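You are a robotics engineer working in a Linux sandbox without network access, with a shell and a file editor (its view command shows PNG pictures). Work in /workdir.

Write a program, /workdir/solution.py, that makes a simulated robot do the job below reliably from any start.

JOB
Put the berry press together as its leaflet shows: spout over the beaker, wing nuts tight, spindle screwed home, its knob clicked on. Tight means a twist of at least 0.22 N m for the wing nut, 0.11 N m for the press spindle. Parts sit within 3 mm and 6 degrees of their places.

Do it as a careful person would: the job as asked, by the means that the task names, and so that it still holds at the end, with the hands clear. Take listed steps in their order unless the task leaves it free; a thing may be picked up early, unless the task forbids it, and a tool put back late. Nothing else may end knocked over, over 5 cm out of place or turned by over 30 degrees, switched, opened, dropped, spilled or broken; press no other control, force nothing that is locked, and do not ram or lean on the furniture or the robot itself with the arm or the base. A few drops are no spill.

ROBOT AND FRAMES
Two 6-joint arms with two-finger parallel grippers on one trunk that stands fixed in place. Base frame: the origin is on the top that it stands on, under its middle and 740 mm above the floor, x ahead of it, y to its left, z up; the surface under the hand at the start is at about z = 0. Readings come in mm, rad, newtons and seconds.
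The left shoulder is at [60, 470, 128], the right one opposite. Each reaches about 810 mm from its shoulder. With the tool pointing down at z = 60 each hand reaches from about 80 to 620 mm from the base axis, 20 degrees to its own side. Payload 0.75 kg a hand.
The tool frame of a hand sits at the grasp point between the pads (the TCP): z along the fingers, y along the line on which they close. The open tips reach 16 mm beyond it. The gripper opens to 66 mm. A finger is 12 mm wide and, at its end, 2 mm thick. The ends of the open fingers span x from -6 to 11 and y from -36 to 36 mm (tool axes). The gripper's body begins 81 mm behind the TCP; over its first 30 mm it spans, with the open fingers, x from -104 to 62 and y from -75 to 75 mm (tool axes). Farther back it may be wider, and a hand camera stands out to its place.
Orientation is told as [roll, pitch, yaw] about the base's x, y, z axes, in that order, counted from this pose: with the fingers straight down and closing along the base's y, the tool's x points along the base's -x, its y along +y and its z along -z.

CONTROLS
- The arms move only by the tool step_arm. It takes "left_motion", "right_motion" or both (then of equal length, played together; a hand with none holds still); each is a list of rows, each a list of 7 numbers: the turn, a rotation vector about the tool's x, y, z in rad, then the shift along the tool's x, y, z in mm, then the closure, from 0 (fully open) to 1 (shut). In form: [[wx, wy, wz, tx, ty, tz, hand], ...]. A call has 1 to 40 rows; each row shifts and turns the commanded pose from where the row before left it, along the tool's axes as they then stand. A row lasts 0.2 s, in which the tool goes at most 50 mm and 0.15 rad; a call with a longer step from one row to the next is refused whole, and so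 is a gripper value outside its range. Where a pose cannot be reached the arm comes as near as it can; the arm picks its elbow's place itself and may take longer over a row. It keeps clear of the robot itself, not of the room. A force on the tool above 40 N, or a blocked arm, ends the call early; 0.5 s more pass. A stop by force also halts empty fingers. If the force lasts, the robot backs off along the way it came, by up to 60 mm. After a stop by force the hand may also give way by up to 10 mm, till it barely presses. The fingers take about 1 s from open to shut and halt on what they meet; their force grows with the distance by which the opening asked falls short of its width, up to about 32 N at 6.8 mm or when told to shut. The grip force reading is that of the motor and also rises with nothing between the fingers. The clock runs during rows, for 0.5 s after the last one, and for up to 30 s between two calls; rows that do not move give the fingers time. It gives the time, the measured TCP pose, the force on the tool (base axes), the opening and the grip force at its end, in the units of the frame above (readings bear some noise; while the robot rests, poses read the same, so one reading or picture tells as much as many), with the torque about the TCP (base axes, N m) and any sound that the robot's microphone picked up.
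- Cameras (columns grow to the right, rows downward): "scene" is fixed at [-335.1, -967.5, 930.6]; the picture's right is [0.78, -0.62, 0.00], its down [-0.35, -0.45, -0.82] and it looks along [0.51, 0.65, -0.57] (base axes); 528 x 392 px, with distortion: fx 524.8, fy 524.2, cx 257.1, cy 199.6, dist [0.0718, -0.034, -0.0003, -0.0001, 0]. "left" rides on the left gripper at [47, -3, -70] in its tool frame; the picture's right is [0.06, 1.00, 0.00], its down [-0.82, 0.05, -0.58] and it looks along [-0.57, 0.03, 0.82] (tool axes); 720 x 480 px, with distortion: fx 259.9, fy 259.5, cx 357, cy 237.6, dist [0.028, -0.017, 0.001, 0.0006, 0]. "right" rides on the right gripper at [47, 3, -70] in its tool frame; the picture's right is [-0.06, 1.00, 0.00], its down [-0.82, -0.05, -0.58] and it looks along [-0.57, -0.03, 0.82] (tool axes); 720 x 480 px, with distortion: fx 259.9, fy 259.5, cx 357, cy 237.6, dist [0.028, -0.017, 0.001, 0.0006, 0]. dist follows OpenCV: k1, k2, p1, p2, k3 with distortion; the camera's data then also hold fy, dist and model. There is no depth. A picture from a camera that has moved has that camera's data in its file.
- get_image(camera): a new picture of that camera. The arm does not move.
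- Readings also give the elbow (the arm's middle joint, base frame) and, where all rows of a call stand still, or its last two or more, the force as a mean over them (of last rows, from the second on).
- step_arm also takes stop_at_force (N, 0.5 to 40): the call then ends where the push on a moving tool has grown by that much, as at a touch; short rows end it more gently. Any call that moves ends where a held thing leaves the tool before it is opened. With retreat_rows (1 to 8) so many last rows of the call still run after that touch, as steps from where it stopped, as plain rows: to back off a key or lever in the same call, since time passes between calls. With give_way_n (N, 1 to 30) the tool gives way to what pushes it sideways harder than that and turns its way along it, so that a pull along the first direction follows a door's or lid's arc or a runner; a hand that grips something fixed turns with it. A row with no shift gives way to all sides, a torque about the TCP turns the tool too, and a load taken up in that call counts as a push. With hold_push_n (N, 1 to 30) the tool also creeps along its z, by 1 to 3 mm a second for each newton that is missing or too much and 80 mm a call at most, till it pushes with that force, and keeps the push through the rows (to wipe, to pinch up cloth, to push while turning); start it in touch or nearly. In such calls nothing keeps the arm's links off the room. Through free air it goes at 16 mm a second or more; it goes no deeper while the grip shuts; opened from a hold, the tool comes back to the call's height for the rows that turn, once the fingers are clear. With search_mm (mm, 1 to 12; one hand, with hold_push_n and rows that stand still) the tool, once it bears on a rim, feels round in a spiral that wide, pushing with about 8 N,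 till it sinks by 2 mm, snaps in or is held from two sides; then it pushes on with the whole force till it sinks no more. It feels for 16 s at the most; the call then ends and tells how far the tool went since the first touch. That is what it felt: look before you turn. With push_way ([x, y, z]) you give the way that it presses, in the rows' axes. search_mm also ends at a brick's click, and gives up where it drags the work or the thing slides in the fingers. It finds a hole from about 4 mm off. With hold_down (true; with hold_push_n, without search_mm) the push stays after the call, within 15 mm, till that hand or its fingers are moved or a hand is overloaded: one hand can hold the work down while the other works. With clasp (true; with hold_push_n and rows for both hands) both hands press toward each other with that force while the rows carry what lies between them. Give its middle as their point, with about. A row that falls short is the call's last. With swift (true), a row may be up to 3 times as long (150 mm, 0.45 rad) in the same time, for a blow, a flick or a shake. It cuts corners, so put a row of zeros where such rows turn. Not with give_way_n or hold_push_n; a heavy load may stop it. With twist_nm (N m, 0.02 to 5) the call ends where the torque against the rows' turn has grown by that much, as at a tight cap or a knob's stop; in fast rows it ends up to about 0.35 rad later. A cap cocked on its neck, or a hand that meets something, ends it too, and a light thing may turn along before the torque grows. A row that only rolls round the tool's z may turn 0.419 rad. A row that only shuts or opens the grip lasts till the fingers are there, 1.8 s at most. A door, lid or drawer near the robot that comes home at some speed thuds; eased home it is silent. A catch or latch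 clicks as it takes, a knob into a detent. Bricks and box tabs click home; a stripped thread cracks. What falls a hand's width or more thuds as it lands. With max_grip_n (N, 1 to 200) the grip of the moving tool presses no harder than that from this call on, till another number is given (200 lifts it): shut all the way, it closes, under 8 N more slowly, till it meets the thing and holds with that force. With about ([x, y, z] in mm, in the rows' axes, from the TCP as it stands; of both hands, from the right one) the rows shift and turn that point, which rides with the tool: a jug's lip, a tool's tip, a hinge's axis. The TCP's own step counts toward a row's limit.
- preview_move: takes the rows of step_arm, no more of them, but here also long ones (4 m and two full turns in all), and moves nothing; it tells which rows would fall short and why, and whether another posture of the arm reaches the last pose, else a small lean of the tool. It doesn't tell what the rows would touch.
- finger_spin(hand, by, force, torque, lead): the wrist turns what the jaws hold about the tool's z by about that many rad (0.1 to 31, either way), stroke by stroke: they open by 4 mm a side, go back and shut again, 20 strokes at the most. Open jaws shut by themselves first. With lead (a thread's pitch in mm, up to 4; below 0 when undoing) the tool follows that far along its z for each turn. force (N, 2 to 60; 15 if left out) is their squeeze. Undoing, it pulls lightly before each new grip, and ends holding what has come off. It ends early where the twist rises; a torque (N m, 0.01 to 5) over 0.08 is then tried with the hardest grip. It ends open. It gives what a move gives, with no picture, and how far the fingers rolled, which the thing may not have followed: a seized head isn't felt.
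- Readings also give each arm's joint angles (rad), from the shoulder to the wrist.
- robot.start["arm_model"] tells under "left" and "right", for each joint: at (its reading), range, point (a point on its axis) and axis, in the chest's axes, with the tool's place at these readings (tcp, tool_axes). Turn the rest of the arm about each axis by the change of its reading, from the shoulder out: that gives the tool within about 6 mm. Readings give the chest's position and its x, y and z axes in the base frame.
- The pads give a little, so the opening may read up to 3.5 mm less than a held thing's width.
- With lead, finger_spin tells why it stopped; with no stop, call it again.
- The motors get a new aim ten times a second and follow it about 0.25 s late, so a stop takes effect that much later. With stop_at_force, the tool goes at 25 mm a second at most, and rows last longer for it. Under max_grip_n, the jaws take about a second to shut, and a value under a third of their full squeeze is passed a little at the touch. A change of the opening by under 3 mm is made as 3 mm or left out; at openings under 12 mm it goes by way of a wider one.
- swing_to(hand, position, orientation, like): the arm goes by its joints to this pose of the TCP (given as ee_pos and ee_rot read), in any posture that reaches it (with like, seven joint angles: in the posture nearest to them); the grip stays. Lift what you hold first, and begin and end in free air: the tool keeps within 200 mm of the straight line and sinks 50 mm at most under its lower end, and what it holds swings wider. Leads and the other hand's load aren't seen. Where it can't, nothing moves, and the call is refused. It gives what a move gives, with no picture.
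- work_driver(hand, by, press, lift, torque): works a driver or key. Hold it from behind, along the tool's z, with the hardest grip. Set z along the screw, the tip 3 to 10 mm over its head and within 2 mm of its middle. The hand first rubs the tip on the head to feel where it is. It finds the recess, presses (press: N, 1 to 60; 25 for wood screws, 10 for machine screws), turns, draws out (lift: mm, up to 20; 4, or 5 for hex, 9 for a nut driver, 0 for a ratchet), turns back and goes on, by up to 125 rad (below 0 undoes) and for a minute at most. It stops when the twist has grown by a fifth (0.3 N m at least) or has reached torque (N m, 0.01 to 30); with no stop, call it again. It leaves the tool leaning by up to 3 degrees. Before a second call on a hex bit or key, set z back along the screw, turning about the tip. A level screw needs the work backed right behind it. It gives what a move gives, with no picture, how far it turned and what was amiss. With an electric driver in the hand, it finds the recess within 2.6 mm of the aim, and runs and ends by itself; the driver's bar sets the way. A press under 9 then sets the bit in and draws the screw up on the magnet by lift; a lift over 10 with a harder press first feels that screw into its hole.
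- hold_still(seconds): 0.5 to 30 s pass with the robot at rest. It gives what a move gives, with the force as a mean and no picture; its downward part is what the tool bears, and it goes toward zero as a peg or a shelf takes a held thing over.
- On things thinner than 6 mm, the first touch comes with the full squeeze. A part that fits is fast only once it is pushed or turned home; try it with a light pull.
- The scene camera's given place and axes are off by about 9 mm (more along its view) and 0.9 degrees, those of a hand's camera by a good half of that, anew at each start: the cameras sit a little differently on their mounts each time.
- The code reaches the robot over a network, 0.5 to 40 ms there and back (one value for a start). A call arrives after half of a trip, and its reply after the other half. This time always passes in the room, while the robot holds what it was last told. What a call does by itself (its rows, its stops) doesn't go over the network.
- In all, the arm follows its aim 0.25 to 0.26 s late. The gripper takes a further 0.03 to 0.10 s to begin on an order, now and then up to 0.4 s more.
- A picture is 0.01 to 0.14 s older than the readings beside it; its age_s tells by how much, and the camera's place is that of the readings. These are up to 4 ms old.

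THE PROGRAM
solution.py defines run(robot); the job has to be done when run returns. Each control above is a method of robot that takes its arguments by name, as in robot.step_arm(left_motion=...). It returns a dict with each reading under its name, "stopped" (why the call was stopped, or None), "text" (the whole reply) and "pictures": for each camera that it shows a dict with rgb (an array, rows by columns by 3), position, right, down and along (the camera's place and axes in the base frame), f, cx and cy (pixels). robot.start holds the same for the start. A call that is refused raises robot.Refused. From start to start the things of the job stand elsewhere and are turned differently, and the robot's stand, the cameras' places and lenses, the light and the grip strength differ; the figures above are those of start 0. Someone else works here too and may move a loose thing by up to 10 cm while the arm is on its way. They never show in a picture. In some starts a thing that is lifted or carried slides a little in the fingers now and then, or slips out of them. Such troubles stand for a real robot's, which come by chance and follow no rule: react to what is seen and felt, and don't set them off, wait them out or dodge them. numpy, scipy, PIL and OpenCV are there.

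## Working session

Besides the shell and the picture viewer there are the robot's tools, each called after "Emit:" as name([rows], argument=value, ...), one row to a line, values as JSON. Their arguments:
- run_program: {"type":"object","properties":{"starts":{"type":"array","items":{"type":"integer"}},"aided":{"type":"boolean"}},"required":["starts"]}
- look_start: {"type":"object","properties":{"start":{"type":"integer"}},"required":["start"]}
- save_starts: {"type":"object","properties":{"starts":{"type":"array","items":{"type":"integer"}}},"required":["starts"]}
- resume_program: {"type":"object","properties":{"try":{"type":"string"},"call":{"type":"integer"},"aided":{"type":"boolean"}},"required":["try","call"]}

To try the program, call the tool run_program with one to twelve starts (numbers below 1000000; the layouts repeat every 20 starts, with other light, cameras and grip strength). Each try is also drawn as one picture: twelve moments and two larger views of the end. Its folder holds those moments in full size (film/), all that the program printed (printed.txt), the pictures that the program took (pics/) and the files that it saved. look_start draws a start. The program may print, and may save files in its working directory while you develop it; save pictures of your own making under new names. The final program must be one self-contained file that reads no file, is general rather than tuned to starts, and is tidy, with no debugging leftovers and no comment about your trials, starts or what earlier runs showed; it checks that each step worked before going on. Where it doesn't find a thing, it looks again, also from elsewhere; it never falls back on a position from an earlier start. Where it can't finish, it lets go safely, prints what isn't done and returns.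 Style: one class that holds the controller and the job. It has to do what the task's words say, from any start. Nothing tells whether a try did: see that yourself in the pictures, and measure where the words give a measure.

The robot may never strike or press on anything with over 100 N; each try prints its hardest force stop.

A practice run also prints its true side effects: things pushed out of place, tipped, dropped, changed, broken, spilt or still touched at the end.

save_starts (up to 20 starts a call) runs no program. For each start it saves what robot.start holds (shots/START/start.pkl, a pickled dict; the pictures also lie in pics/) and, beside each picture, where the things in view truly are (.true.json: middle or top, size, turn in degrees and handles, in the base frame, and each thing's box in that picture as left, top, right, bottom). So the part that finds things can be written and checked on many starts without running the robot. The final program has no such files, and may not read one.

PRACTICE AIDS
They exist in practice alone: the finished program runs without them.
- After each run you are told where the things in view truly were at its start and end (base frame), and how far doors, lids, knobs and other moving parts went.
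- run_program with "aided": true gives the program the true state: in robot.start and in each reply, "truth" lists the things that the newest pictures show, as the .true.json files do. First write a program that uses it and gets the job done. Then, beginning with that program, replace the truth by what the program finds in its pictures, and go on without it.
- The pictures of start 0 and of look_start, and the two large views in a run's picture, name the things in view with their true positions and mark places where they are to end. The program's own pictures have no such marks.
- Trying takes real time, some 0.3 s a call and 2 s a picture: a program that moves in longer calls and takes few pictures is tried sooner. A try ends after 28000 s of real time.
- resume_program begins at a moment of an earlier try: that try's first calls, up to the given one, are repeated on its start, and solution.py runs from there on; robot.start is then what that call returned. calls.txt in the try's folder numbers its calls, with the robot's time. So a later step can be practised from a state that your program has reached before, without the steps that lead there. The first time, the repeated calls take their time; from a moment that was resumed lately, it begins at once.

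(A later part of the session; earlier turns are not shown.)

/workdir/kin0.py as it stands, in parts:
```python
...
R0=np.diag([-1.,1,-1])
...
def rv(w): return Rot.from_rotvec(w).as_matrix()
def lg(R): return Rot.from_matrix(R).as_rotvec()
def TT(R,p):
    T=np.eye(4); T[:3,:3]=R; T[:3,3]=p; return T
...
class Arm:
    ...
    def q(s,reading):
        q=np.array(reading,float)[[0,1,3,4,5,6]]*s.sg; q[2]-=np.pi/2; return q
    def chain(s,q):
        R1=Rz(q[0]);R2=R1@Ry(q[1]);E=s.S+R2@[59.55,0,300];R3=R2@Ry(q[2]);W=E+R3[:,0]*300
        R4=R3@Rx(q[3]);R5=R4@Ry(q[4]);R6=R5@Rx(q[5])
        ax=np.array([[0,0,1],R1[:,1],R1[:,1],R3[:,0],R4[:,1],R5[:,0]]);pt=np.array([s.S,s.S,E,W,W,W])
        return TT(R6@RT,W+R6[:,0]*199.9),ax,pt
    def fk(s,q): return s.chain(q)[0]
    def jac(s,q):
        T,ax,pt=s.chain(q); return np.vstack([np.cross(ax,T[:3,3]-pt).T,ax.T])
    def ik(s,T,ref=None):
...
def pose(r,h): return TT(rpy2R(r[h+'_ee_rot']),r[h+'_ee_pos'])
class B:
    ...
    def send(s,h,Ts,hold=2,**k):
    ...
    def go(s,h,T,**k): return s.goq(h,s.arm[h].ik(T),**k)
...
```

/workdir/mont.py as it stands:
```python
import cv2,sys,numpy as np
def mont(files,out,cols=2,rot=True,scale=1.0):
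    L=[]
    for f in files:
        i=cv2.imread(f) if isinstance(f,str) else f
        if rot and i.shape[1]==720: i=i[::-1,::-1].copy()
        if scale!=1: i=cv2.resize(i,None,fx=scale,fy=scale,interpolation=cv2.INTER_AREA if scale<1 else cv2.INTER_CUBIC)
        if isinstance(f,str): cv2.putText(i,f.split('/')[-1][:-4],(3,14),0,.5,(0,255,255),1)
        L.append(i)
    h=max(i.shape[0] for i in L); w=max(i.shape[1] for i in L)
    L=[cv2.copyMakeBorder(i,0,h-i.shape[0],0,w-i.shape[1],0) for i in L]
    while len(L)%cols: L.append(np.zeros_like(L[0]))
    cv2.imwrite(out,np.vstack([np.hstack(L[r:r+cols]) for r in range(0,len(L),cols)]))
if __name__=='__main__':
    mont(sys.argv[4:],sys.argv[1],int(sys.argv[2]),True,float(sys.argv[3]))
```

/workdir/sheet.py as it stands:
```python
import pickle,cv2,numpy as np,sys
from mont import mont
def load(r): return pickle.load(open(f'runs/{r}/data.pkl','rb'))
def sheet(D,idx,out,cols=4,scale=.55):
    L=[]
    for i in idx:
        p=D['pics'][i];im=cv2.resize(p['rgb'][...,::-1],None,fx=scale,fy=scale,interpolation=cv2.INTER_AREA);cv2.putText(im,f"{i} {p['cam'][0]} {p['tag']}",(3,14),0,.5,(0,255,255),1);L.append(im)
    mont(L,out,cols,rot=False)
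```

View /workdir/v/a.png

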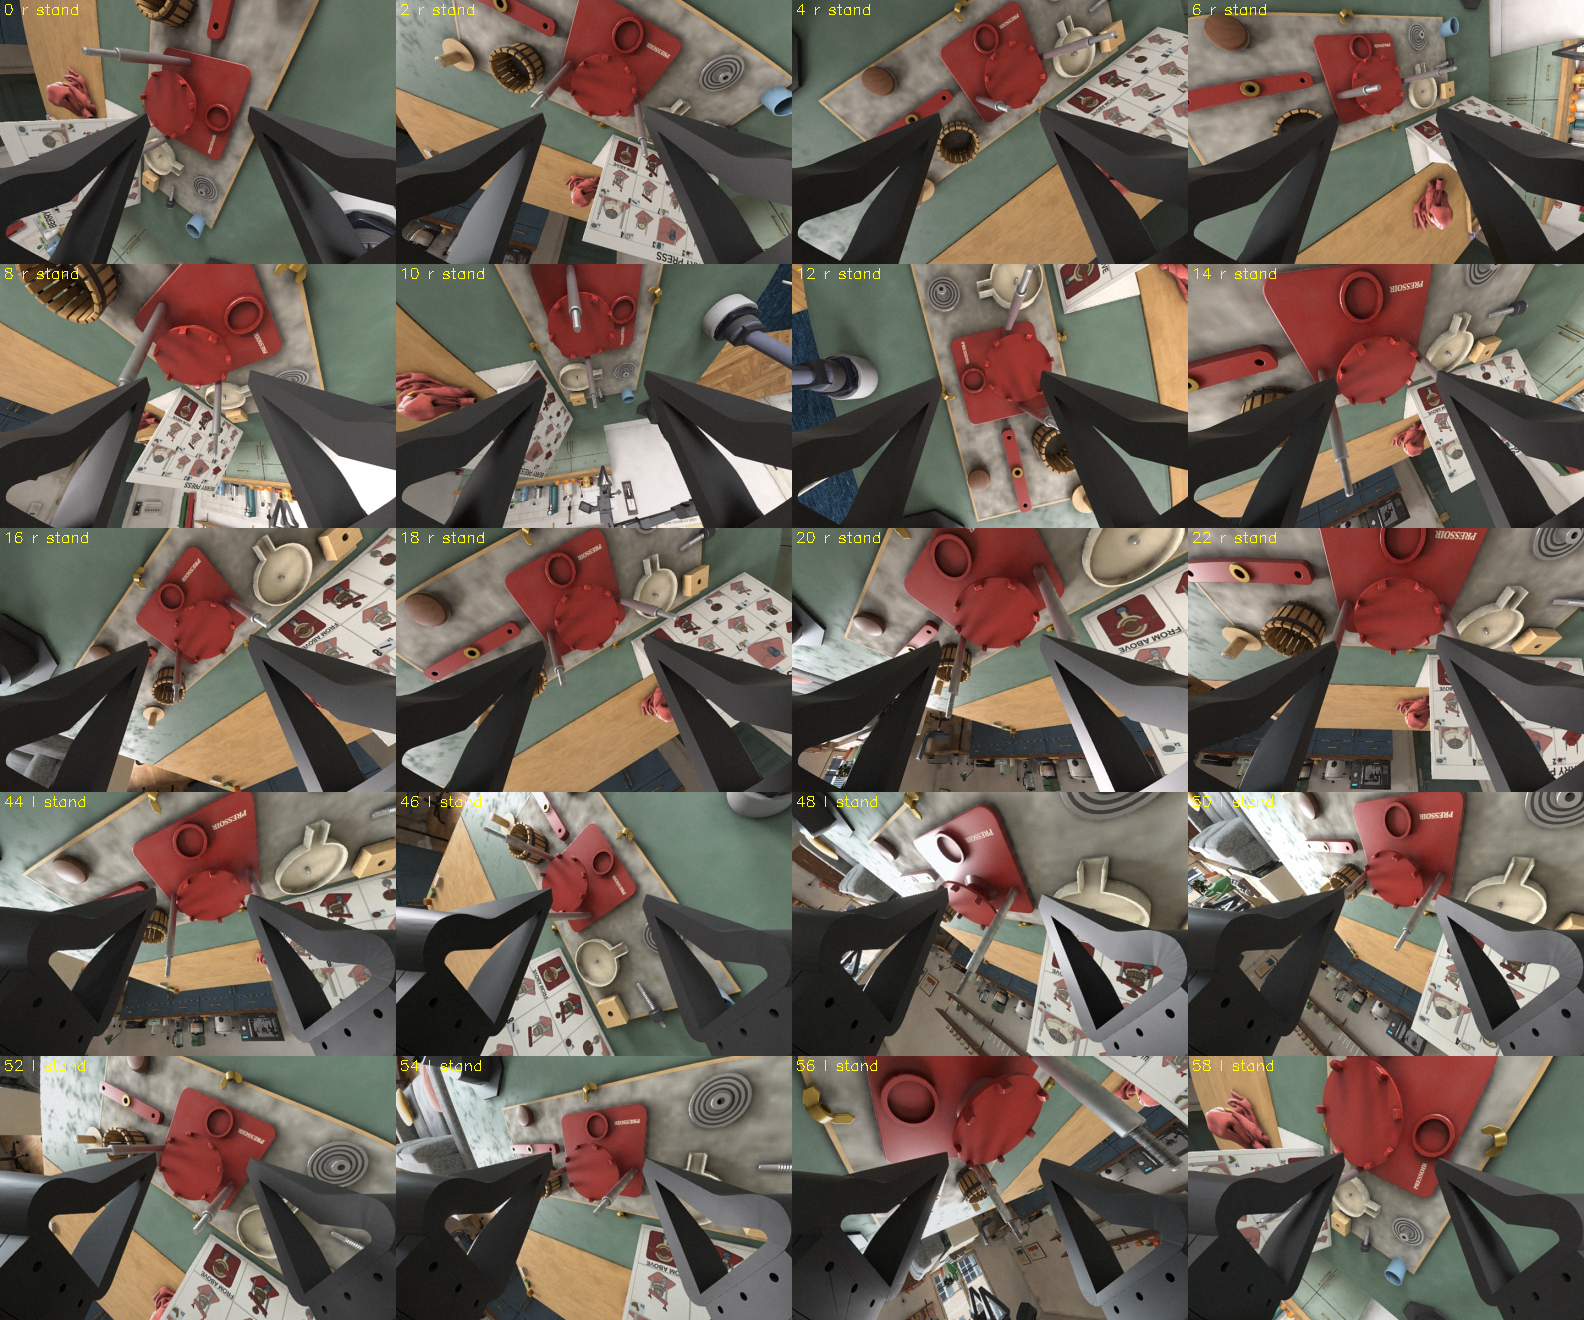

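```bash
cd /workdir; cat > boot.py <<'E'
from kin0 import *
from sheet import load
from scipy.optimize import least_squares
import cv2
np.set_printoptions(precision=2,suppress=True,linewidth=170)
def proj(p,Pc):
    x=Pc[:,:2]/Pc[:,2:];r2=(x**2).sum(1,keepdims=True);k=p['dist']
    y=x*(1+k[0]*r2+k[1]*r2**2)
    y=y+np.c_[2*k[2]*x[:,0]*x[:,1]+k[3]*(r2[:,0]+2*x[:,0]**2),k[2]*(r2[:,0]+2*x[:,1]**2)+2*k[3]*x[:,0]*x[:,1]]
    return y*[p['f'],p['fy']]+[p['cx'],p['cy']]
def camT(p):
    U,_,V=np.linalg.svd(np.array([p['right'],p['down'],p['along']]).T); return TT(U@V,p['position'])
MASS=[(1,0.9,0),(2,.4,0),(3,.45,0)]
def grav(A,q):
    T,ax,pt=A.chain(q);E,W=pt[2],pt[3]
    ms=[(1,.95,A.S+(E-A.S)*.75),(2,.45,E+(W-E)*.35),(3,.45,E+(W-E)*.85),(4,.2,W+T[:3,2]*45),(5,.85,W+T[:3,2]*115-T[:3,0]*25)]
    return np.array([sum(ax[j]@np.cross(c-pt[j],[0,0,-9.81e-3*m]) for k,m,c in ms if k>=j) for j in range(6)])
def prep(p):
    h=p['cam'];A=Arm(h);p['A']=A;p['q']=A.q(p['r'][h+'_joint angles']);p['C']=camT(p);p['X']=np.linalg.inv(A.fk(p['q']))@p['C'];p['g']=grav(A,p['q'])
def model(p,x):
    return p['A'].fk(p['q']+x[:6]+x[12:18]*p['g'])@p['X']@TT(rv(x[6:9]),x[9:12])
if __name__=='__main__':
  D=load('004_start0');out={}
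  for p in D['pics']: prep(p)
  for h in('right','left'):
    P=[p for p in D['pics'] if p['cam']==h]
    for p in P:
        t=[t for t in p['truth'] if 'box' in t and t['name'] in('juice beaker','drain disc','wing nut','spindle knob','spindle block','stave basket') and t['box'][0]>0 and t['box'][1]>0 and t['box'][2]<718 and t['box'][3]<190]
        p['W']=np.array([a['centre'] for a in t]).reshape(-1,3);p['u']=np.array([[(a['box'][0]+a['box'][2])/2,(a['box'][1]+a['box'][3])/2] for a in t]).reshape(-1,2)
    sig=np.r_[[.05]*6,[.01]*3,[6]*3,[.01]*3,[.03]*3]
    def res(x):
        r=[x/sig*3]
        for p in P:
            C=model(p,x);r.append((proj(p,(p['W']-C[:3,3])@C[:3,:3])-p['u']).ravel())
        return np.concatenate(r)
    print(np.median(abs(res(np.zeros(18)))))
    s=least_squares(res,np.zeros(18),loss='soft_l1',f_scale=3,x_scale=sig);x=s.x
    print(h,len(s.fun),np.median(abs(s.fun)),np.degrees(x[:6]),np.degrees(x[6:9]),x[9:12],np.degrees(x[12:]));out[h]=x
  pickle.dump(out,open('boot.pkl','wb'))
E
python3 -c "
from sheet import *
D=load('004_start0');print(type(D['pics'][0]['truth']),D['pics'][0]['truth'][:2])"; python3 boot.py
```

```text
<class 'list'> [{'name': 'press stand', 'centre': [342.0, -73.0, 109.0], 'size': [210.0, 200.0, 199.0], 'yaw': -90.0, 'tilt': 0, 'foot_top_z': [9.0, 208.0]}, {'name': 'juice beaker', 'centre': [240.0, 273.0, 30.0], 'size': [50.0, 49.0, 41.0], 'yaw': 68.0, 'tilt': 0, 'foot_top_z': [9.0, 50.0]}]
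0.0
right 18 0.0 [0. 0. 0. 0. 0. 0.] [0. 0. 0.] [0. 0. 0.] [0. 0. 0. 0. 0. 0.]
0.0
left 18 0.0 [0. 0. 0. 0. 0. 0.] [0. 0. 0.] [0. 0. 0.] [0. 0. 0. 0. 0. 0.]
```

```bash
cd /workdir; cat > ed0.py <<'E'
from boot import *
def feat(rgb):
    f=rgb.astype(np.float32);L=f.mean(2)
    return cv2.GaussianBlur(np.dstack([L,1.3*(f[...,0]-f[...,1]),1.0*((f[...,0]+f[...,1])/2-f[...,2])]),(0,0),.6)
def fingers(D,h):
    P=[p for p in D['pics'] if p['cam']==h]
    m=np.percentile(np.array([p['rgb'][::2,::2].max(2) for p in P[::2]]),70,axis=0)
    sat=np.mean([p['rgb'][::2,::2].std(2) for p in P],axis=0)
    M=(sat<5.0).astype(np.uint8);M=cv2.morphologyEx(M,cv2.MORPH_OPEN,np.ones((3,3)));return cv2.dilate(cv2.resize(M,(720,480)),np.ones((7,7)))>0
def uvn(p,C,P,Tn):
    Pc=(P-C[:3,3])@C[:3,:3];ok=(Pc[:,2]>20)&(np.abs(Pc[:,:2]).max(1)<1.6*Pc[:,2]);Pc[~ok]=[0,0,1]
    u=proj(p,Pc);t=proj(p,Pc+.1*Tn@C[:3,:3])-u;t/=np.linalg.norm(t,axis=1,keepdims=True)+1e-12
    ok&=(u[:,0]>3)&(u[:,0]<716)&(u[:,1]>3)&(u[:,1]<476)
    ui=np.clip(u,0,[719,479]).astype(int);ok&=~p['mask'][ui[:,1],ui[:,0]]
    return u,np.c_[-t[:,1],t[:,0]],ok
def profile(F,u,n,rng):
    s=np.arange(-rng-1,rng+1.01,.5);t=np.c_[n[:,1],-n[:,0]];a=0
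    for k in(-1.5,0,1.5):
        m=(u[:,None]+s[None,:,None]*n[:,None]+k*t[:,None]).astype(np.float32);a=a+cv2.remap(F,m,None,cv2.INTER_CUBIC,borderMode=cv2.BORDER_REPLICATE)/3
    return s[1:-1],np.linalg.norm(a[:,2:]-a[:,:-2],axis=2)
def peak(s,g,sig,lo=3,sat=12):
    pk=(g[:,1:-1]>=g[:,:-2])&(g[:,1:-1]>g[:,2:])&(g[:,1:-1]>lo)
    sc=np.where(pk,g[:,1:-1]/(g[:,1:-1]+sat)*np.exp(-.5*(s[1:-1]/sig)**2),0);i=sc.argmax(1)+1;k=np.arange(len(g))
    a,b,c=g[k,i-1],g[k,i],g[k,i+1];return s[i]+.25*(a-c)/np.minimum(a-2*b+c,-1e-6),sc.max(1)
def line(a,b,sp=5):
    a=np.array(a,float);b=np.array(b,float);n=max(1,int(np.linalg.norm(b-a)/sp));t=(np.arange(n)+.5)/n
    return a+t[:,None]*(b-a),np.tile((b-a)/np.linalg.norm(b-a),(n,1))
def circ(c,r,n=60):
    a=np.arange(n)*2*np.pi/n;return np.array(c)+r*np.c_[np.cos(a),np.sin(a),0*a],np.c_[-np.sin(a),np.cos(a),0*a]
def rect(cx,cy,a,b,z,r=0):
    return cat([line([cx-a+r,cy-b,z],[cx+a-r,cy-b,z]),line([cx+a,cy-b+r,z],[cx+a,cy+b-r,z]),line([cx+a-r,cy+b,z],[cx-a+r,cy+b,z]),line([cx-a,cy+b-r,z],[cx-a,cy-b+r,z])])
def cat(L): return np.vstack([l[0] for l in L]),np.vstack([l[1] for l in L])
def draw(p,C,PT,sc=1,col=(0,255,0)):
    im=cv2.resize(p['rgb'][...,::-1],None,fx=sc,fy=sc,interpolation=cv2.INTER_CUBIC);u,n,ok=uvn(p,C,*PT)
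    for x in u[ok]: cv2.circle(im,(int(((x[0]+.5)*sc-.5)*16),int(((x[1]+.5)*sc-.5)*16)),12,col,-1,cv2.LINE_AA,4)
    return im
def setup(r):
    D=load(r);M={h:fingers(D,h) for h in set(p['cam'] for p in D['pics']) if h!='scene'}
    for p in D['pics']:
        if p['cam']!='scene': prep(p);p['mask']=M[p['cam']];p['F']=feat(p['rgb'])
    return D
E
cat > t1.py <<'E'
from ed0 import *
from mont import mont
D=setup('004_start0')
M=cat([rect(347,-73,150,350,9),rect(342,-73,100,105,19,15),circ([240,273,50],24.5),circ([407+15,122,30],56),circ([256,135,12],38),circ([422,-258,79],45)])
mont([draw(D['pics'][i],D['pics'][i]['C'],M) for i in(2,16,46,54)],'v/a.png',2,rot=False)
E
python3 t1.py
```

```text
(no output)
```

View /workdir/v/a.png

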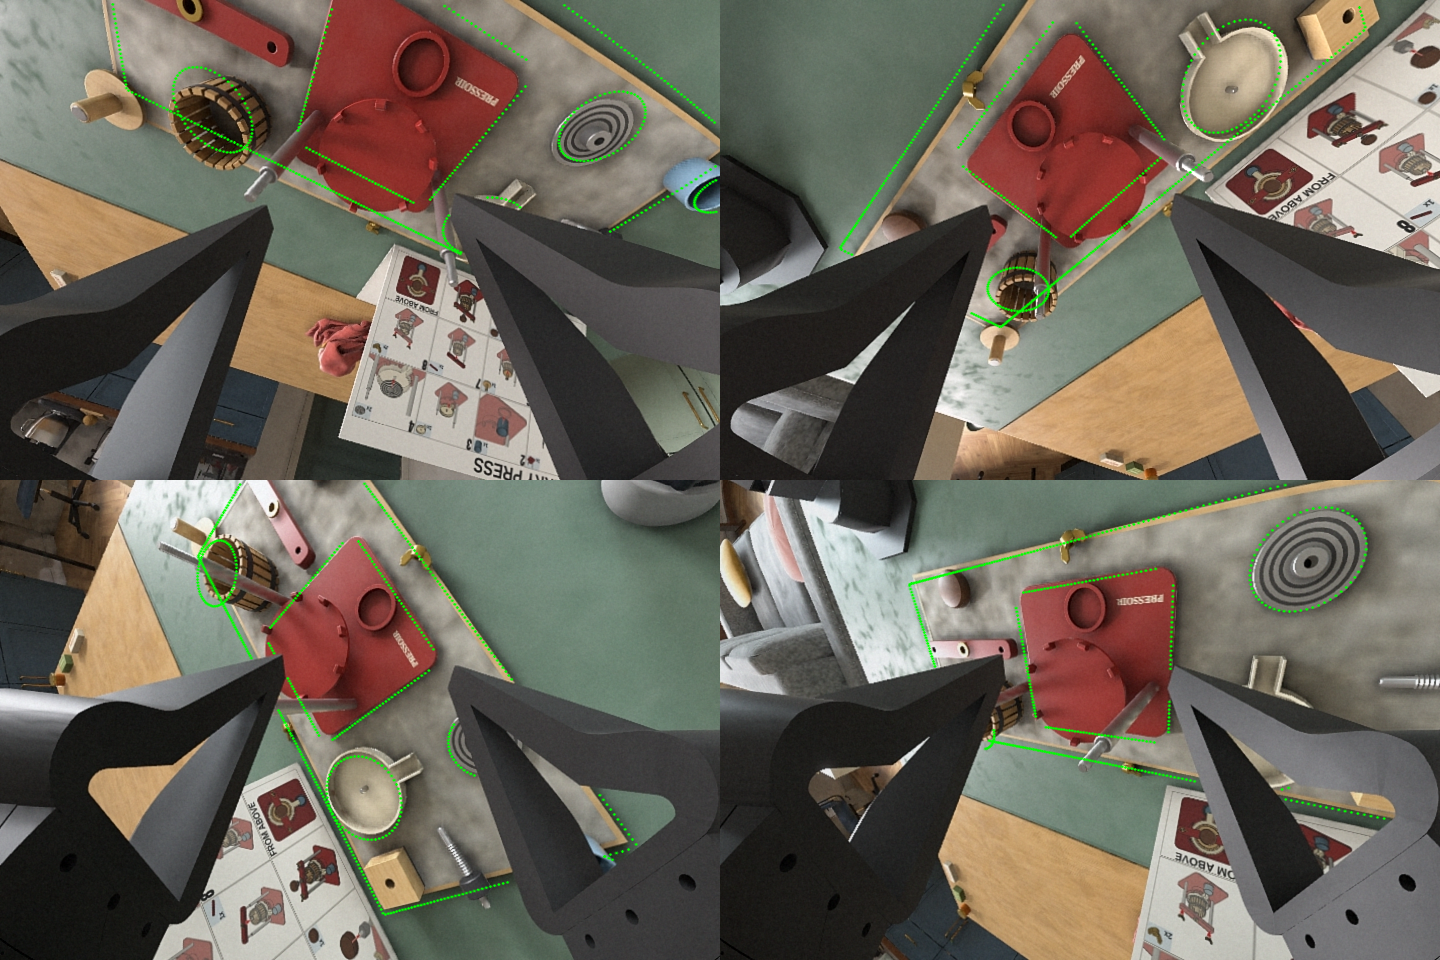

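```bash
cd /workdir; cat > sfm.py <<'E'
from ed0 import *
def rays(p,u):
    K=np.array([[p['f'],0,p['cx']],[0,p['fy'],p['cy']],[0,0,1]]);x=cv2.undistortPoints(u.reshape(-1,1,2).astype(float),K,p['dist']).reshape(-1,2)
    v=np.c_[x,np.ones(len(x))];return v/np.linalg.norm(v,axis=1,keepdims=True)
def matches(P):
    sift=cv2.SIFT_create(2500,contrastThreshold=.015,enable_precise_upscale=True)
    for p in P:
        k,d=sift.detectAndCompute(cv2.cvtColor(p['rgb'],cv2.COLOR_RGB2GRAY),(~cv2.dilate(p['mask'].astype(np.uint8),np.ones((9,9))).astype(bool)).astype(np.uint8))
        p['v']=rays(p,np.array([a.pt for a in k]));d=np.sqrt(d/d.sum(1,keepdims=True));p['d']=d
    I=[];V=[]
    for i,a in enumerate(P):
        for j,b in enumerate(P[:i]):
            S=a['d']@b['d'].T;k=S.argmax(1);s1=S.max(1);mut=S.argmax(0)[k]==np.arange(len(k));S[np.arange(len(k)),k]=0;s2=S.max(1)
            ok=mut&((1-s1)<.55*(1-s2))
            va,vb=a['v'][ok],b['v'][k[ok]]
            if len(va)<12: continue
            E,m=cv2.findEssentialMat(va[:,:2]/va[:,2:],vb[:,:2]/vb[:,2:],np.eye(3),cv2.RANSAC,.999,1.2/260)
            if m is None or m.sum()<12: continue
            m=np.nonzero(m.ravel())[0][:60]
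            I+=[(i,j)]*len(m);V.append(np.c_[va[m],vb[m]])
    return np.array(I),np.vstack(V)
def epi(Cs,I,V):
    Cs=np.array(Cs);a=np.einsum('nij,nj->ni',Cs[I[:,0],:3,:3],V[:,:3]);b=np.einsum('nij,nj->ni',Cs[I[:,1],:3,:3],V[:,3:]);t=Cs[I[:,0],:3,3]-Cs[I[:,1],:3,3]
    ta,tb=np.cross(t,a),np.cross(t,b);return 260*(ta*b).sum(1)/np.sqrt((ta**2).sum(1)+(tb**2).sum(1))
if __name__=='__main__':
    D=setup('004_start0');P=D['pics'];I,V=matches(P);print(len(I))
    sig=np.tile(np.r_[[.05]*6,[.01]*3,[6]*3,[.01]*3,[.03]*3],2)
    def cams(x): return [model(p,x[:18] if p['cam']=='right' else x[18:]) for p in P]
    x=np.zeros(36)
    for fs in(10,3,1):
        s=least_squares(lambda x:np.r_[x/sig*fs,epi(cams(x),I,V)],x,loss='cauchy',f_scale=fs,x_scale=sig,max_nfev=15);x=s.x
        print(np.median(abs(s.fun)))
    for y in(x[:18],x[18:]): print(np.degrees(y[:6]),np.degrees(y[6:9]),y[9:12],np.degrees(y[12:]))
    pickle.dump((I,V,x,cams(x)),open('sfm.pkl','wb'))
E
time python3 sfm.py
```

```text
32786
0.2329315548113574
0.20692426745181708
0.20407028600791297
[-0.96 -0.27 -0.27  2.56  0.71  1.44] [-0.03  0.25  0.01] [-1.42 -3.51  0.91] [-0.    0.01  0.01  0.01 -0.12  0.  ]
[-0.1  -0.17  0.04  0.24 -0.36 -0.71] [-0.54  0.33 -0.77] [-4.43  3.81 -7.46] [-0.    0.01 -0.   -0.11 -0.07  0.07]
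real	1m35.433s
user	2m46.200s
sys	0m3.175s
```

```bash
cd /workdir; cat > t2.py <<'E'
from sfm import *
from mont import mont
from scipy.sparse import lil_matrix
D=setup('004_start0');P=D['pics'];I,V,x,Cs=pickle.load(open('sfm.pkl','rb'))
# per-picture joint deviations
n=len(P);d=np.zeros((n,6))
def cam(i,dq):
    p=P[i];y=(x[:18] if p['cam']=='right' else x[18:]).copy();y[:6]+=dq;return model(p,y)
for it in range(4):
    Cs=[cam(i,d[i]) for i in range(n)];r=epi(Cs,I,V);w=1/(1+(r/.5)**2)/.25**2
    import scipy.sparse as sp
    rows=[];cols=[];vals=[]
    for j in range(6):
        C2=Cs+[cam(i,d[i]+1e-5*np.eye(6)[j]) for i in range(n)]
        for k in(0,1):
            I2=I.copy();I2[:,k]+=n;rows.append(np.arange(len(I)));cols.append(I[:,k]*6+j);vals.append((epi(C2,I2,V)-r)/1e-5)
    J=sp.csr_matrix((np.concatenate(vals),(np.concatenate(rows),np.concatenate(cols))),shape=(len(I),6*n))
    H=(J.T@sp.diags(w)@J).toarray()+np.eye(6*n)/.003**2
    d-=np.linalg.solve(H,J.T@(w*r)+d.ravel()/.003**2).reshape(n,6);print(np.median(abs(r)))
sd=np.sqrt(np.diag(np.linalg.inv(H))).reshape(n,6)
good=sd.max(1)<.0015
print(good.sum(),np.degrees(d[good].std(0)),np.degrees(sd[good].mean(0)))
Cs=[cam(i,d[i]) for i in range(n)]
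pickle.dump(Cs,open('cams4.pkl','wb'))
G=np.array([p['g'] for p in P]);print(G.mean(0),G.std(0))
for h in('right','left'):
  k=good&np.array([p['cam']==h for p in P])
  dq=np.array([np.sign(P[i]['q']-P[i-1]['q']) for i in range(n)])
  print([round(np.corrcoef(d[k,j],dq[k,j])[0,1],2) for j in range(6)],[round(np.corrcoef(d[k,j],np.sign(G[k,j])+1e-6*np.random.rand(k.sum()))[0,1],2) for j in range(1,6)])
M=cat([rect(347,-73,150,350,9),rect(342,-73,100,105,19,15),circ([240,273,50],24.5),circ([407+15,122,30],56),circ([256,135,12],38),circ([422,-258,79],45)])
mont([draw(P[i],Cs[i],M) for i in(2,16,46,54)],'v/a.png',2,rot=False)
E
python3 t2.py
```

```text
0.20421428265317287
0.1642565597834224
0.16146750596455944
0.16161975906953707
58 [0.07 0.1  0.14 0.07 0.11 0.12] [0.03 0.03 0.05 0.04 0.05 0.04]
[ 0.    6.8   4.61  0.02  0.14 -0.  ] [0.   2.48 0.44 0.34 0.32 0.07]
[np.float64(0.18), np.float64(0.08), np.float64(-0.05), np.float64(-0.14), np.float64(-0.37), np.float64(0.15)] [np.float64(-0.0), np.float64(-0.26), np.float64(0.25), np.float64(0.09), np.float64(0.19)]
[np.float64(0.33), np.float64(-0.22), np.float64(-0.26), np.float64(0.26), np.float64(-0.14), np.float64(-0.11)] [np.float64(0.12), np.float64(0.02), np.float64(-0.46), np.float64(0.03), np.float64(-0.37)]
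```

View /workdir/v/a.png

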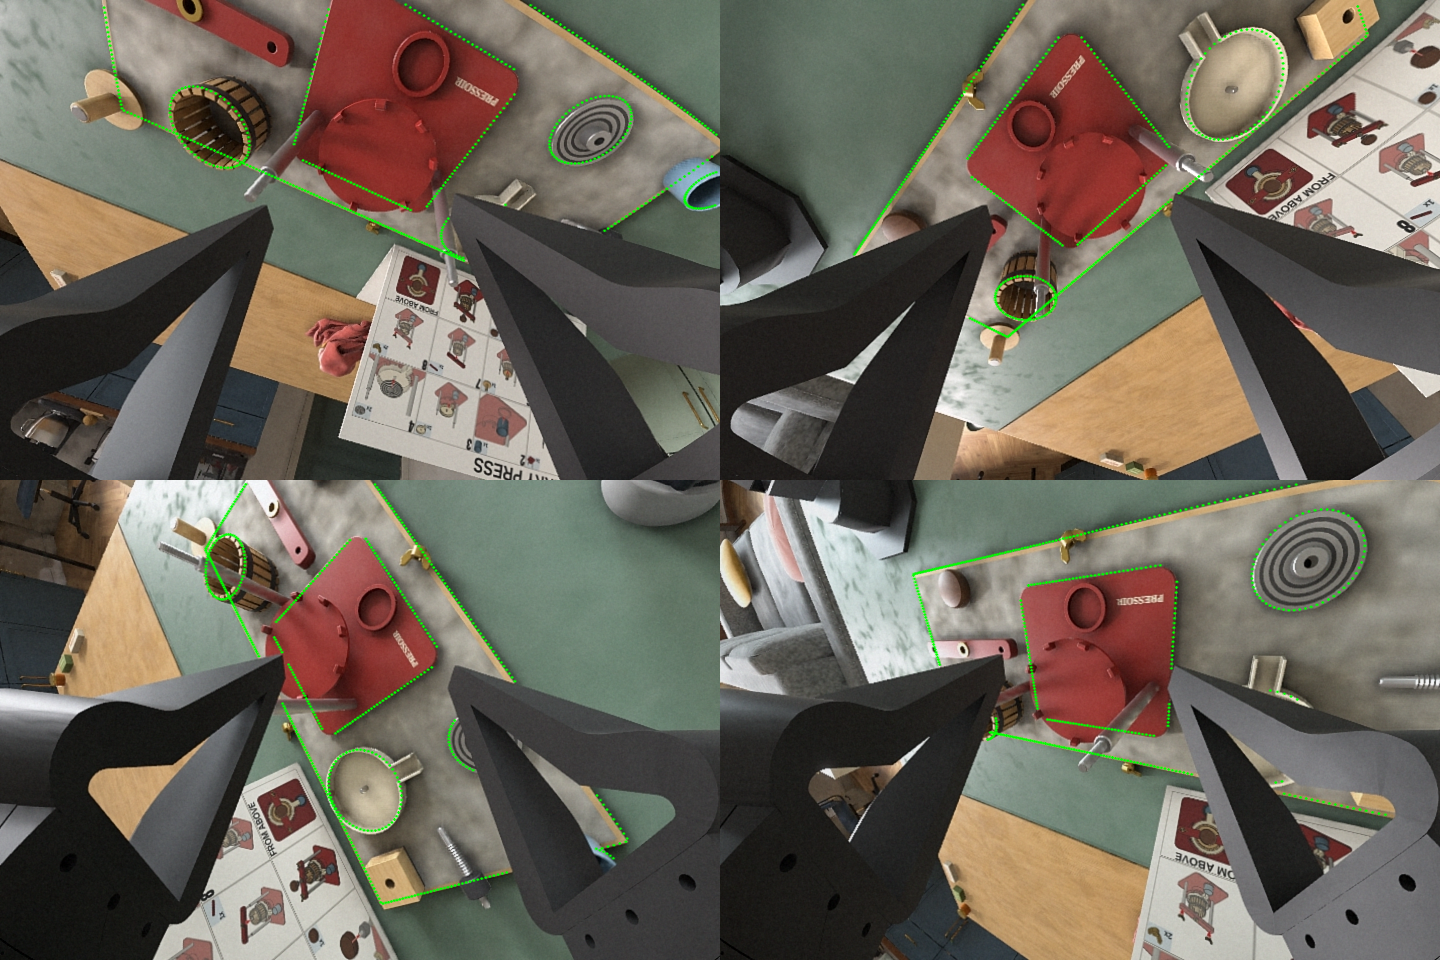

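```bash
cd /workdir; cat > meas.py <<'E'
from sfm import *
from mont import mont
def plane(p,C,o,ex,ey,xr,yr,res,grid=10):
    X,Y=np.meshgrid(np.arange(xr[0],xr[1],res),np.arange(yr[1],yr[0],-res));W=np.array(o)+X.reshape(-1,1)*np.array(ex)+Y.reshape(-1,1)*np.array(ey)
    u=proj(p,(W-C[:3,3])@C[:3,:3]).reshape(*X.shape,2).astype(np.float32)
    return cv2.remap(p['rgb'][...,::-1],u,None,cv2.INTER_CUBIC)
def gridit(im,xr,yr,res,g=10):
    o=im.copy()
    for x in np.arange(np.ceil(xr[0]/g)*g,xr[1],g):
        c=int(round((x-xr[0])/res));cv2.line(o,(c,0),(c,im.shape[0]),(255,255,0),1)
    for y in np.arange(np.ceil(yr[0]/g)*g,yr[1],g):
        c=int(round((yr[1]-y)/res));cv2.line(o,(0,c),(im.shape[1],c),(255,255,0),1)
    o=cv2.addWeighted(o,.3,im,.7,0)
    for x in np.arange(np.ceil(xr[0]/g)*g,xr[1],g): cv2.putText(o,str(int(x)),(int((x-xr[0])/res)+1,im.shape[0]-3),0,.33,(0,255,255))
    for y in np.arange(np.ceil(yr[0]/g)*g,yr[1],g): cv2.putText(o,str(int(y)),(0,int((yr[1]-y)/res)-2),0,.33,(0,255,255))
    return o
def pmap(P,Cs,c,rr,zr,res=.25,maxd=330):
    r=np.arange(*rr,res);z=np.arange(zr[1],zr[0],-res);R,Z=np.meshgrid(r,z);acc=np.zeros(R.shape);cnt=np.zeros(R.shape)
    for p,C in zip(P,Cs):
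        d=np.linalg.norm(C[:3,3]-[*c,np.mean(zr)])
        if d>maxd: continue
        if not uvn(p,C,np.array([[*c,np.mean(zr)]]),np.array([[1.,0,0]]))[2][0]: continue
        F=p['F'];gx=cv2.Scharr(F,-1,1,0)/32;gy=cv2.Scharr(F,-1,0,1)/32
        a0,a1,a2=(gx*gx).sum(2),(gx*gy).sum(2),(gy*gy).sum(2);G=np.dstack([a0,a1,a2])
        for a in np.arange(24)*np.pi/12:
            W=np.c_[c[0]+R.ravel()*np.cos(a),c[1]+R.ravel()*np.sin(a),Z.ravel()];u,n,ok=uvn(p,C,W,np.array([[-np.sin(a),np.cos(a),0]]))
            g=cv2.remap(G,u.reshape(*R.shape,2).astype(np.float32),None,cv2.INTER_LINEAR).reshape(-1,3)
            e=g[:,0]*n[:,0]**2+2*g[:,1]*n[:,0]*n[:,1]+g[:,2]*n[:,1]**2;t=g[:,0]+g[:,2]-e
            v=np.sqrt(np.maximum(e-3*t,0));w=ok/d**2
            acc+=(v/(v+15)*w).reshape(R.shape);cnt+=w.reshape(R.shape)
    m=acc/np.maximum(cnt,1e-9);m=(m/m.max())**1.5
    return cv2.applyColorMap((m*255).astype(np.uint8),cv2.COLORMAP_INFERNO)
E
cat > t3.py <<'E'
from meas import *
D=setup('004_start0');P=D['pics'];Cs=pickle.load(open('cams4.pkl','rb'))
L=[]
for z in(19,64):
    ims=[];xr=(-115,115);yr=(-110,110);res=.3
    for p,C in zip(P,Cs):
        if p['tag']=='stand' and C[2,3]>250 and np.hypot(C[0,3]-342,C[1,3]+73)<260: ims.append(plane(p,C,[342,-73,z],[0,-1,0],[1,0,0],xr,yr,res))
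    L.append(gridit(np.median(ims,0).astype(np.uint8),xr,yr,res))
mont(L,'v/a.png',2,rot=False)
E
python3 t3.py
```

```text
(no output)
```

View /workdir/v/a.png

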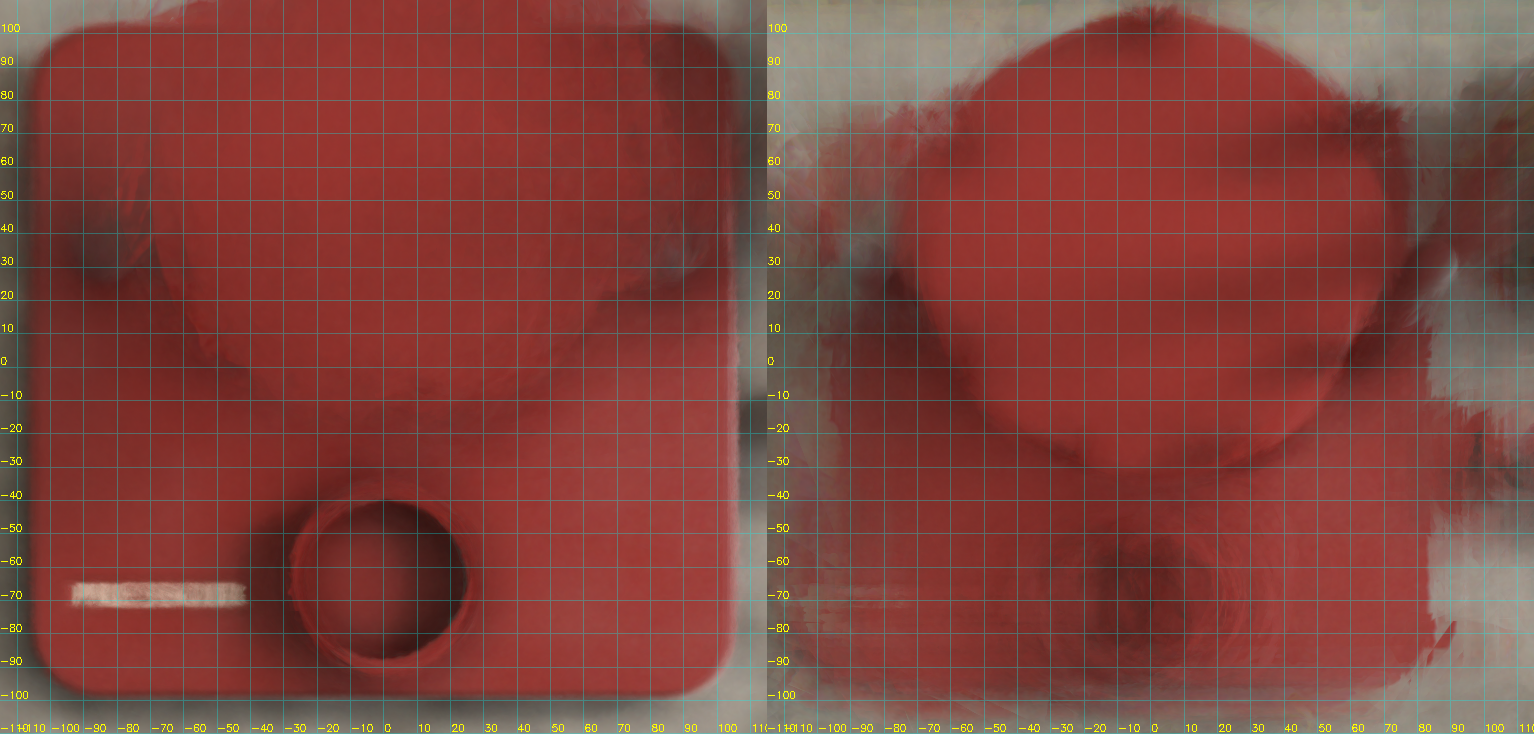

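```bash
cd /workdir; cat > fric2.py <<'E'
from boot import *
D=pickle.load(open('runs/004_start0/data.pkl','rb'))
for h in('left','right'):
    A=Arm(h);Lg=[l for l in D['log'] if l['h']==h];T0=pose(D['start'],h)
    Q=np.array([A.ik(l['cmd']) for l in Lg]);S=np.sign(np.diff(Q,axis=0));big=abs(np.diff(Q,axis=0))>.04;M=np.array([A.q(l['r'][h+'_joint angles']) for l in Lg])[1:]
    def res(x):
        G=T0@TT(rv(x[:3]),x[3:6])@np.linalg.inv(T0);o=[]
        for l,q in zip(Lg[1:],Q[1:]):
            J=A.jac(q);T=G@l['cmd'];o.append(q+np.linalg.solve(J,np.r_[T[:3,3]-l['cmd'][:3,3],lg(T[:3,:3]@l['cmd'][:3,:3].T)]))
        return (np.degrees(M-np.array(o))+S*x[6:12]-x[12]*np.eye(6)[1]-x[13]*np.eye(6)[2]).ravel()*big.ravel()
    s=least_squares(res,np.zeros(14),loss='soft_l1',f_scale=.1)
    print(h,'rot',s.x[:3]*1000,'start rot',D['start'][h+'_ee_rot'],'t',s.x[3:6],'dead',s.x[6:12],s.x[12:],'res',np.median(abs(s.fun.reshape(-1,6)),0),s.fun.reshape(-1,6).std(0))
    r=s.fun.reshape(-1,6);print(r[:12].T);print(r[-12:].T)
E
python3 fric2.py
```

```text
left rot [  1.72 -17.37  -1.  ] start rot [0.003, 0.014, -0.004] t [ 1.12 -0.03 -5.5 ] dead [0.15 0.58 0.44 0.3  0.13 0.25] [0.88 0.39] res [0.07 0.21 0.24 0.11 0.2  0.15] [0.14 0.36 0.42 0.17 0.32 0.23]
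[[ 0.42 -0.07  0.    0.2  -0.06 -0.04 -0.08  0.08  0.1   0.15 -0.16 -0.  ]
 [ 0.26  0.47  0.79  0.02  0.19  0.12  0.72  0.01 -0.4  -0.17  0.04  0.  ]
 [-0.11 -0.58 -0.66  0.07 -0.4  -0.31 -1.33  0.15  0.65  0.    0.48 -0.34]
 [-0.32  0.12 -0.06 -0.12  0.13 -0.01 -0.08  0.27  0.1   0.08 -0.    0.23]
 [-0.    0.45  0.26  0.21  0.4   0.54  0.79  0.27 -0.33 -0.08 -0.32  0.25]
 [ 0.    0.21  0.26  0.44  0.06  0.16  0.25 -0.38 -0.06  0.18 -0.14 -0.51]]
[[ 0.12  0.2  -0.09 -0.03  0.07  0.   -0.08  0.03 -0.07  0.1  -0.    0.17]
 [ 0.04 -0.06 -0.22 -0.    0.01  0.27 -0.11 -0.    0.5   0.32 -0.   -0.22]
 [ 0.06  0.03 -0.26  0.03 -0.15 -0.33 -0.03 -0.   -0.06 -0.52 -0.25  0.26]
 [-0.26 -0.12  0.32  0.15 -0.18  0.24 -0.01  0.02 -0.17 -0.04  0.    0.11]
 [-0.14 -0.19  0.   -0.18  0.    0.33  0.12  0.    0.02  0.31  0.1  -0.  ]
 [ 0.37  0.17 -0.26 -0.06  0.08  0.08  0.1  -0.07  0.06 -0.16 -0.   -0.  ]]
right rot [  0.2  -10.99   0.2 ] start rot [-0.005, 0.012, 0.0] t [-0.03 -0.43 -3.58] dead [0.13 0.51 0.43 0.19 0.3  0.19] [0.66 0.23] res [0.09 0.13 0.08 0.08 0.15 0.14] [0.18 0.27 0.26 0.17 0.27 0.25]
[[-0.14 -0.07  0.14 -0.47 -0.09  0.02  0.06  0.04  0.11 -0.28 -0.06 -0.14]
 [ 0.   -0.33 -0.19 -0.07  0.04  0.12 -0.04 -0.21 -0.26 -0.19  0.18  0.  ]
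 [ 0.    0.5  -0.06 -0.05  0.04  0.01 -0.02  0.   -0.01  0.41  0.02 -0.52]
 [-0.05  0.22  0.01  0.08  0.18 -0.05 -0.09  0.    0.04 -0.   -0.09  0.04]
 [ 0.01 -0.14  0.08  0.31  0.06  0.15  0.04  0.    0.54 -0.08  0.05  0.26]
 [-0.2  -0.15  0.   -0.62 -0.42 -0.28 -0.09 -0.09 -0.03 -0.37  0.13 -0.19]]
[[ 0.12  0.6   0.13  0.23 -0.04 -0.08 -0.06  0.    0.32 -0.02  0.    0.17]
 [-0.   -0.5   0.03 -0.19  0.1  -0.01  0.32  0.32  0.47  0.36  0.34 -0.03]
 [-0.    0.01 -0.07  0.05  0.08  0.14 -0.   -0.23 -0.17 -0.11 -0.01  0.42]
 [ 0.03 -0.07 -0.21  0.02 -0.12  0.1  -0.4  -0.16 -0.45 -0.21 -0.38 -0.02]
 [-0.07 -0.   -0.24 -0.   -0.41 -0.45  0.23  0.   -0.15 -0.19 -0.27 -0.36]
 [ 0.28  0.5   0.29  0.36  0.12  0.07 -0.02  0.02  0.5  -0.35  0.07  0.12]]
```

```bash
cd /workdir; cat kin0.py > solution.py; cat >> solution.py <<'E'
def run(robot):
    b=B(robot);h='right';A=b.arm[h];f=open('log.txt','w');np.set_printoptions(precision=2,suppress=True,linewidth=170)
    def P(*a): print(*a,file=f,flush=True)
    T=TT(R0,[300,-330,200])
    r=robot.preview_move(right_motion=[[0,0,0,0,0,0,0]]);P(r)
    r=robot.swing_to(hand=h,position=[300,-330,200],orientation=[0,0,0]);P(r['text'][:60],[k for k in r]);b.last=r;b.cmd[h]=T
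    def e(): return np.degrees(A.q(b.last[h+'_joint angles'])-A.ik(b.cmd[h]))
    P('after swing',e())
    q0=A.ik(T);cur=q0.copy()
    for d in (2,.5,.25,.25,-.25,-.25,-.25,-.25,-.25,-.25,-.5,-2,.5,.5,.5,5,-5):
        n=max(1,int(abs(d)*2));Ts=[A.fk(cur+np.radians(d)*i/n) for i in range(1,n+1)];cur=cur+np.radians(d)
        b.send(h,Ts,hold=0);e1=e();b.send(h,[],hold=3);P(d,e1,e(),b.last[h+'_mean force'],b.last[h+'_wrist_torque'])
    b.last=robot.hold_still(seconds=10);P('held',e())
    for p in ([200,-400,60],[480,-300,200],[300,-150,270]):
        b.go(h,TT(R0,p));cur=A.ik(b.cmd[h])
        for d in(-2,2):
            n=4;Ts=[A.fk(cur+np.radians(d)*i/n) for i in range(1,n+1)];cur=cur+np.radians(d);b.send(h,Ts,hold=1);P(p,d,e())
    b.go(h,TT(R0,[150,-330,270]));b.go(h,TT(R0,[150,-330,40]))
    r=b.line(h,TT(R0,[150,-330,-5]),step=3,stop_at_force=6,hold=0);P(r['stopped'],r[h+'_ee_pos'],r[h+'_ft_force'],r['time_s'])
    for k in range(3):
        r=robot.step_arm(right_motion=[[0,0,0,0,0,-10*k,0]]*2);P(r[h+'_ee_pos'],r[h+'_ft_force'],r['time_s'])
E
```

```text
(no output)
```

Emit:
run_program(starts=[0,10])

```text
start 0: the program ran to its end; ended at 75 s after 52 calls; force stops 0; side effects: none; picture: runs/005_start0/film.png
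truly, at the start (base frame, mm): press stand middle [342.0, -73.0, 109.0], turned -90.0 degrees; juice beaker middle [240.0, 273.0, 30.0], turned 68.0 degrees; juice pan middle [407.0, 122.0, 20.0], turned -90.0 degrees; drain disc middle [256.0, 135.0, 21.0], turned -25.0 degrees; stave basket middle [422.0, -258.0, 44.0], turned -90.0 degrees; pressing plate middle [479.0, -420.0, 40.0], turned 85.0 degrees; cross bar middle [325.0, -308.0, 20.0], turned -90.0 degrees; wing nut middle [505.0, -19.0, 11.0], turned -161.0 degrees; wing nut middle [205.0, -89.0, 17.0], turned 126.0 degrees; press spindle middle [349.0, 249.0, 21.0], turned -83.0 degrees; spindle knob middle [232.0, -306.0, 21.0], turned -122.0 degrees; spindle block middle [441.0, 239.0, 24.0], turned -90.0 degrees; berry press leaflet middle [614.0, 246.0, 133.0], turned -88.0 degrees; berry press board middle [347.0, -73.0, 5.0], turned -90.0 degrees
truly, at the end (base frame, mm): press stand middle [342.0, -73.0, 109.0], turned -90.0 degrees; juice beaker middle [240.0, 273.0, 30.0], turned 68.0 degrees; juice pan middle [407.0, 122.0, 20.0], turned -90.0 degrees; drain disc middle [256.0, 135.0, 21.0], turned -25.0 degrees; stave basket middle [422.0, -258.0, 44.0], turned -90.0 degrees; pressing plate middle [479.0, -420.0, 40.0], turned 85.0 degrees; cross bar middle [325.0, -308.0, 20.0], turned -90.0 degrees; wing nut middle [505.0, -19.0, 11.0], turned -161.0 degrees; wing nut middle [205.0, -89.0, 17.0], turned 126.0 degrees; press spindle middle [349.0, 249.0, 21.0], turned -83.0 degrees; spindle knob middle [232.0, -306.0, 21.0], turned -122.0 degrees; spindle block middle [441.0, 239.0, 24.0], turned -90.0 degrees; berry press board middle [347.0, -73.0, 5.0], turned -90.0 degrees;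 berry press leaflet middle [614.0, 246.0, 133.0], turned -88.0 degrees

start 10: the program ran to its end; ended at 72 s after 52 calls; force stops 0; side effects: none; picture: runs/005_start10/film.png
truly, at the start (base frame, mm): press stand middle [337.0, -88.0, 109.0], turned -90.0 degrees; juice beaker middle [248.0, 246.0, 30.0], turned -54.0 degrees; juice pan middle [400.0, 107.0, 20.0], turned -90.0 degrees; drain disc middle [256.0, 101.0, 21.0], turned -90.0 degrees; stave basket middle [419.0, -273.0, 44.0], turned -90.0 degrees; pressing plate middle [413.0, -398.0, 40.0], turned -68.0 degrees; cross bar middle [308.0, -414.0, 20.0], turned -86.0 degrees; wing nut middle [197.0, -151.0, 17.0], turned 98.0 degrees; wing nut middle [202.0, -313.0, 17.0], turned 93.0 degrees; press spindle middle [202.0, 174.0, 21.0], turned -155.0 degrees; spindle knob middle [191.0, -388.0, 20.0], turned 138.0 degrees; spindle block middle [435.0, 224.0, 24.0], turned -90.0 degrees; berry press board middle [342.0, -88.0, 5.0], turned -90.0 degrees; berry press leaflet middle [619.0, 269.0, 133.0], turned -90.0 degrees
truly, at the end (base frame, mm): press stand middle [337.0, -88.0, 109.0], turned -90.0 degrees; juice beaker middle [248.0, 246.0, 30.0], turned -54.0 degrees; juice pan middle [400.0, 107.0, 20.0], turned -90.0 degrees; drain disc middle [256.0, 101.0, 21.0], turned -90.0 degrees; stave basket middle [419.0, -273.0, 44.0], turned -90.0 degrees; pressing plate middle [413.0, -398.0, 40.0], turned -68.0 degrees; cross bar middle [308.0, -414.0, 20.0], turned -86.0 degrees; wing nut middle [197.0, -151.0, 17.0], turned 98.0 degrees; wing nut middle [202.0, -313.0, 17.0], turned 93.0 degrees; press spindle middle [202.0, 174.0, 21.0], turned -155.0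 degrees; spindle knob middle [191.0, -388.0, 20.0], turned 138.0 degrees; berry press board middle [342.0, -88.0, 5.0], turned -90.0 degrees; spindle block middle [435.0, 224.0, 24.0], turned -90.0 degrees; mailer leaflet middle [299.0, -500.0, -222.0], turned -90.0 degrees; berry press leaflet middle [619.0, 269.0, 133.0], turned -90.0 degrees
```

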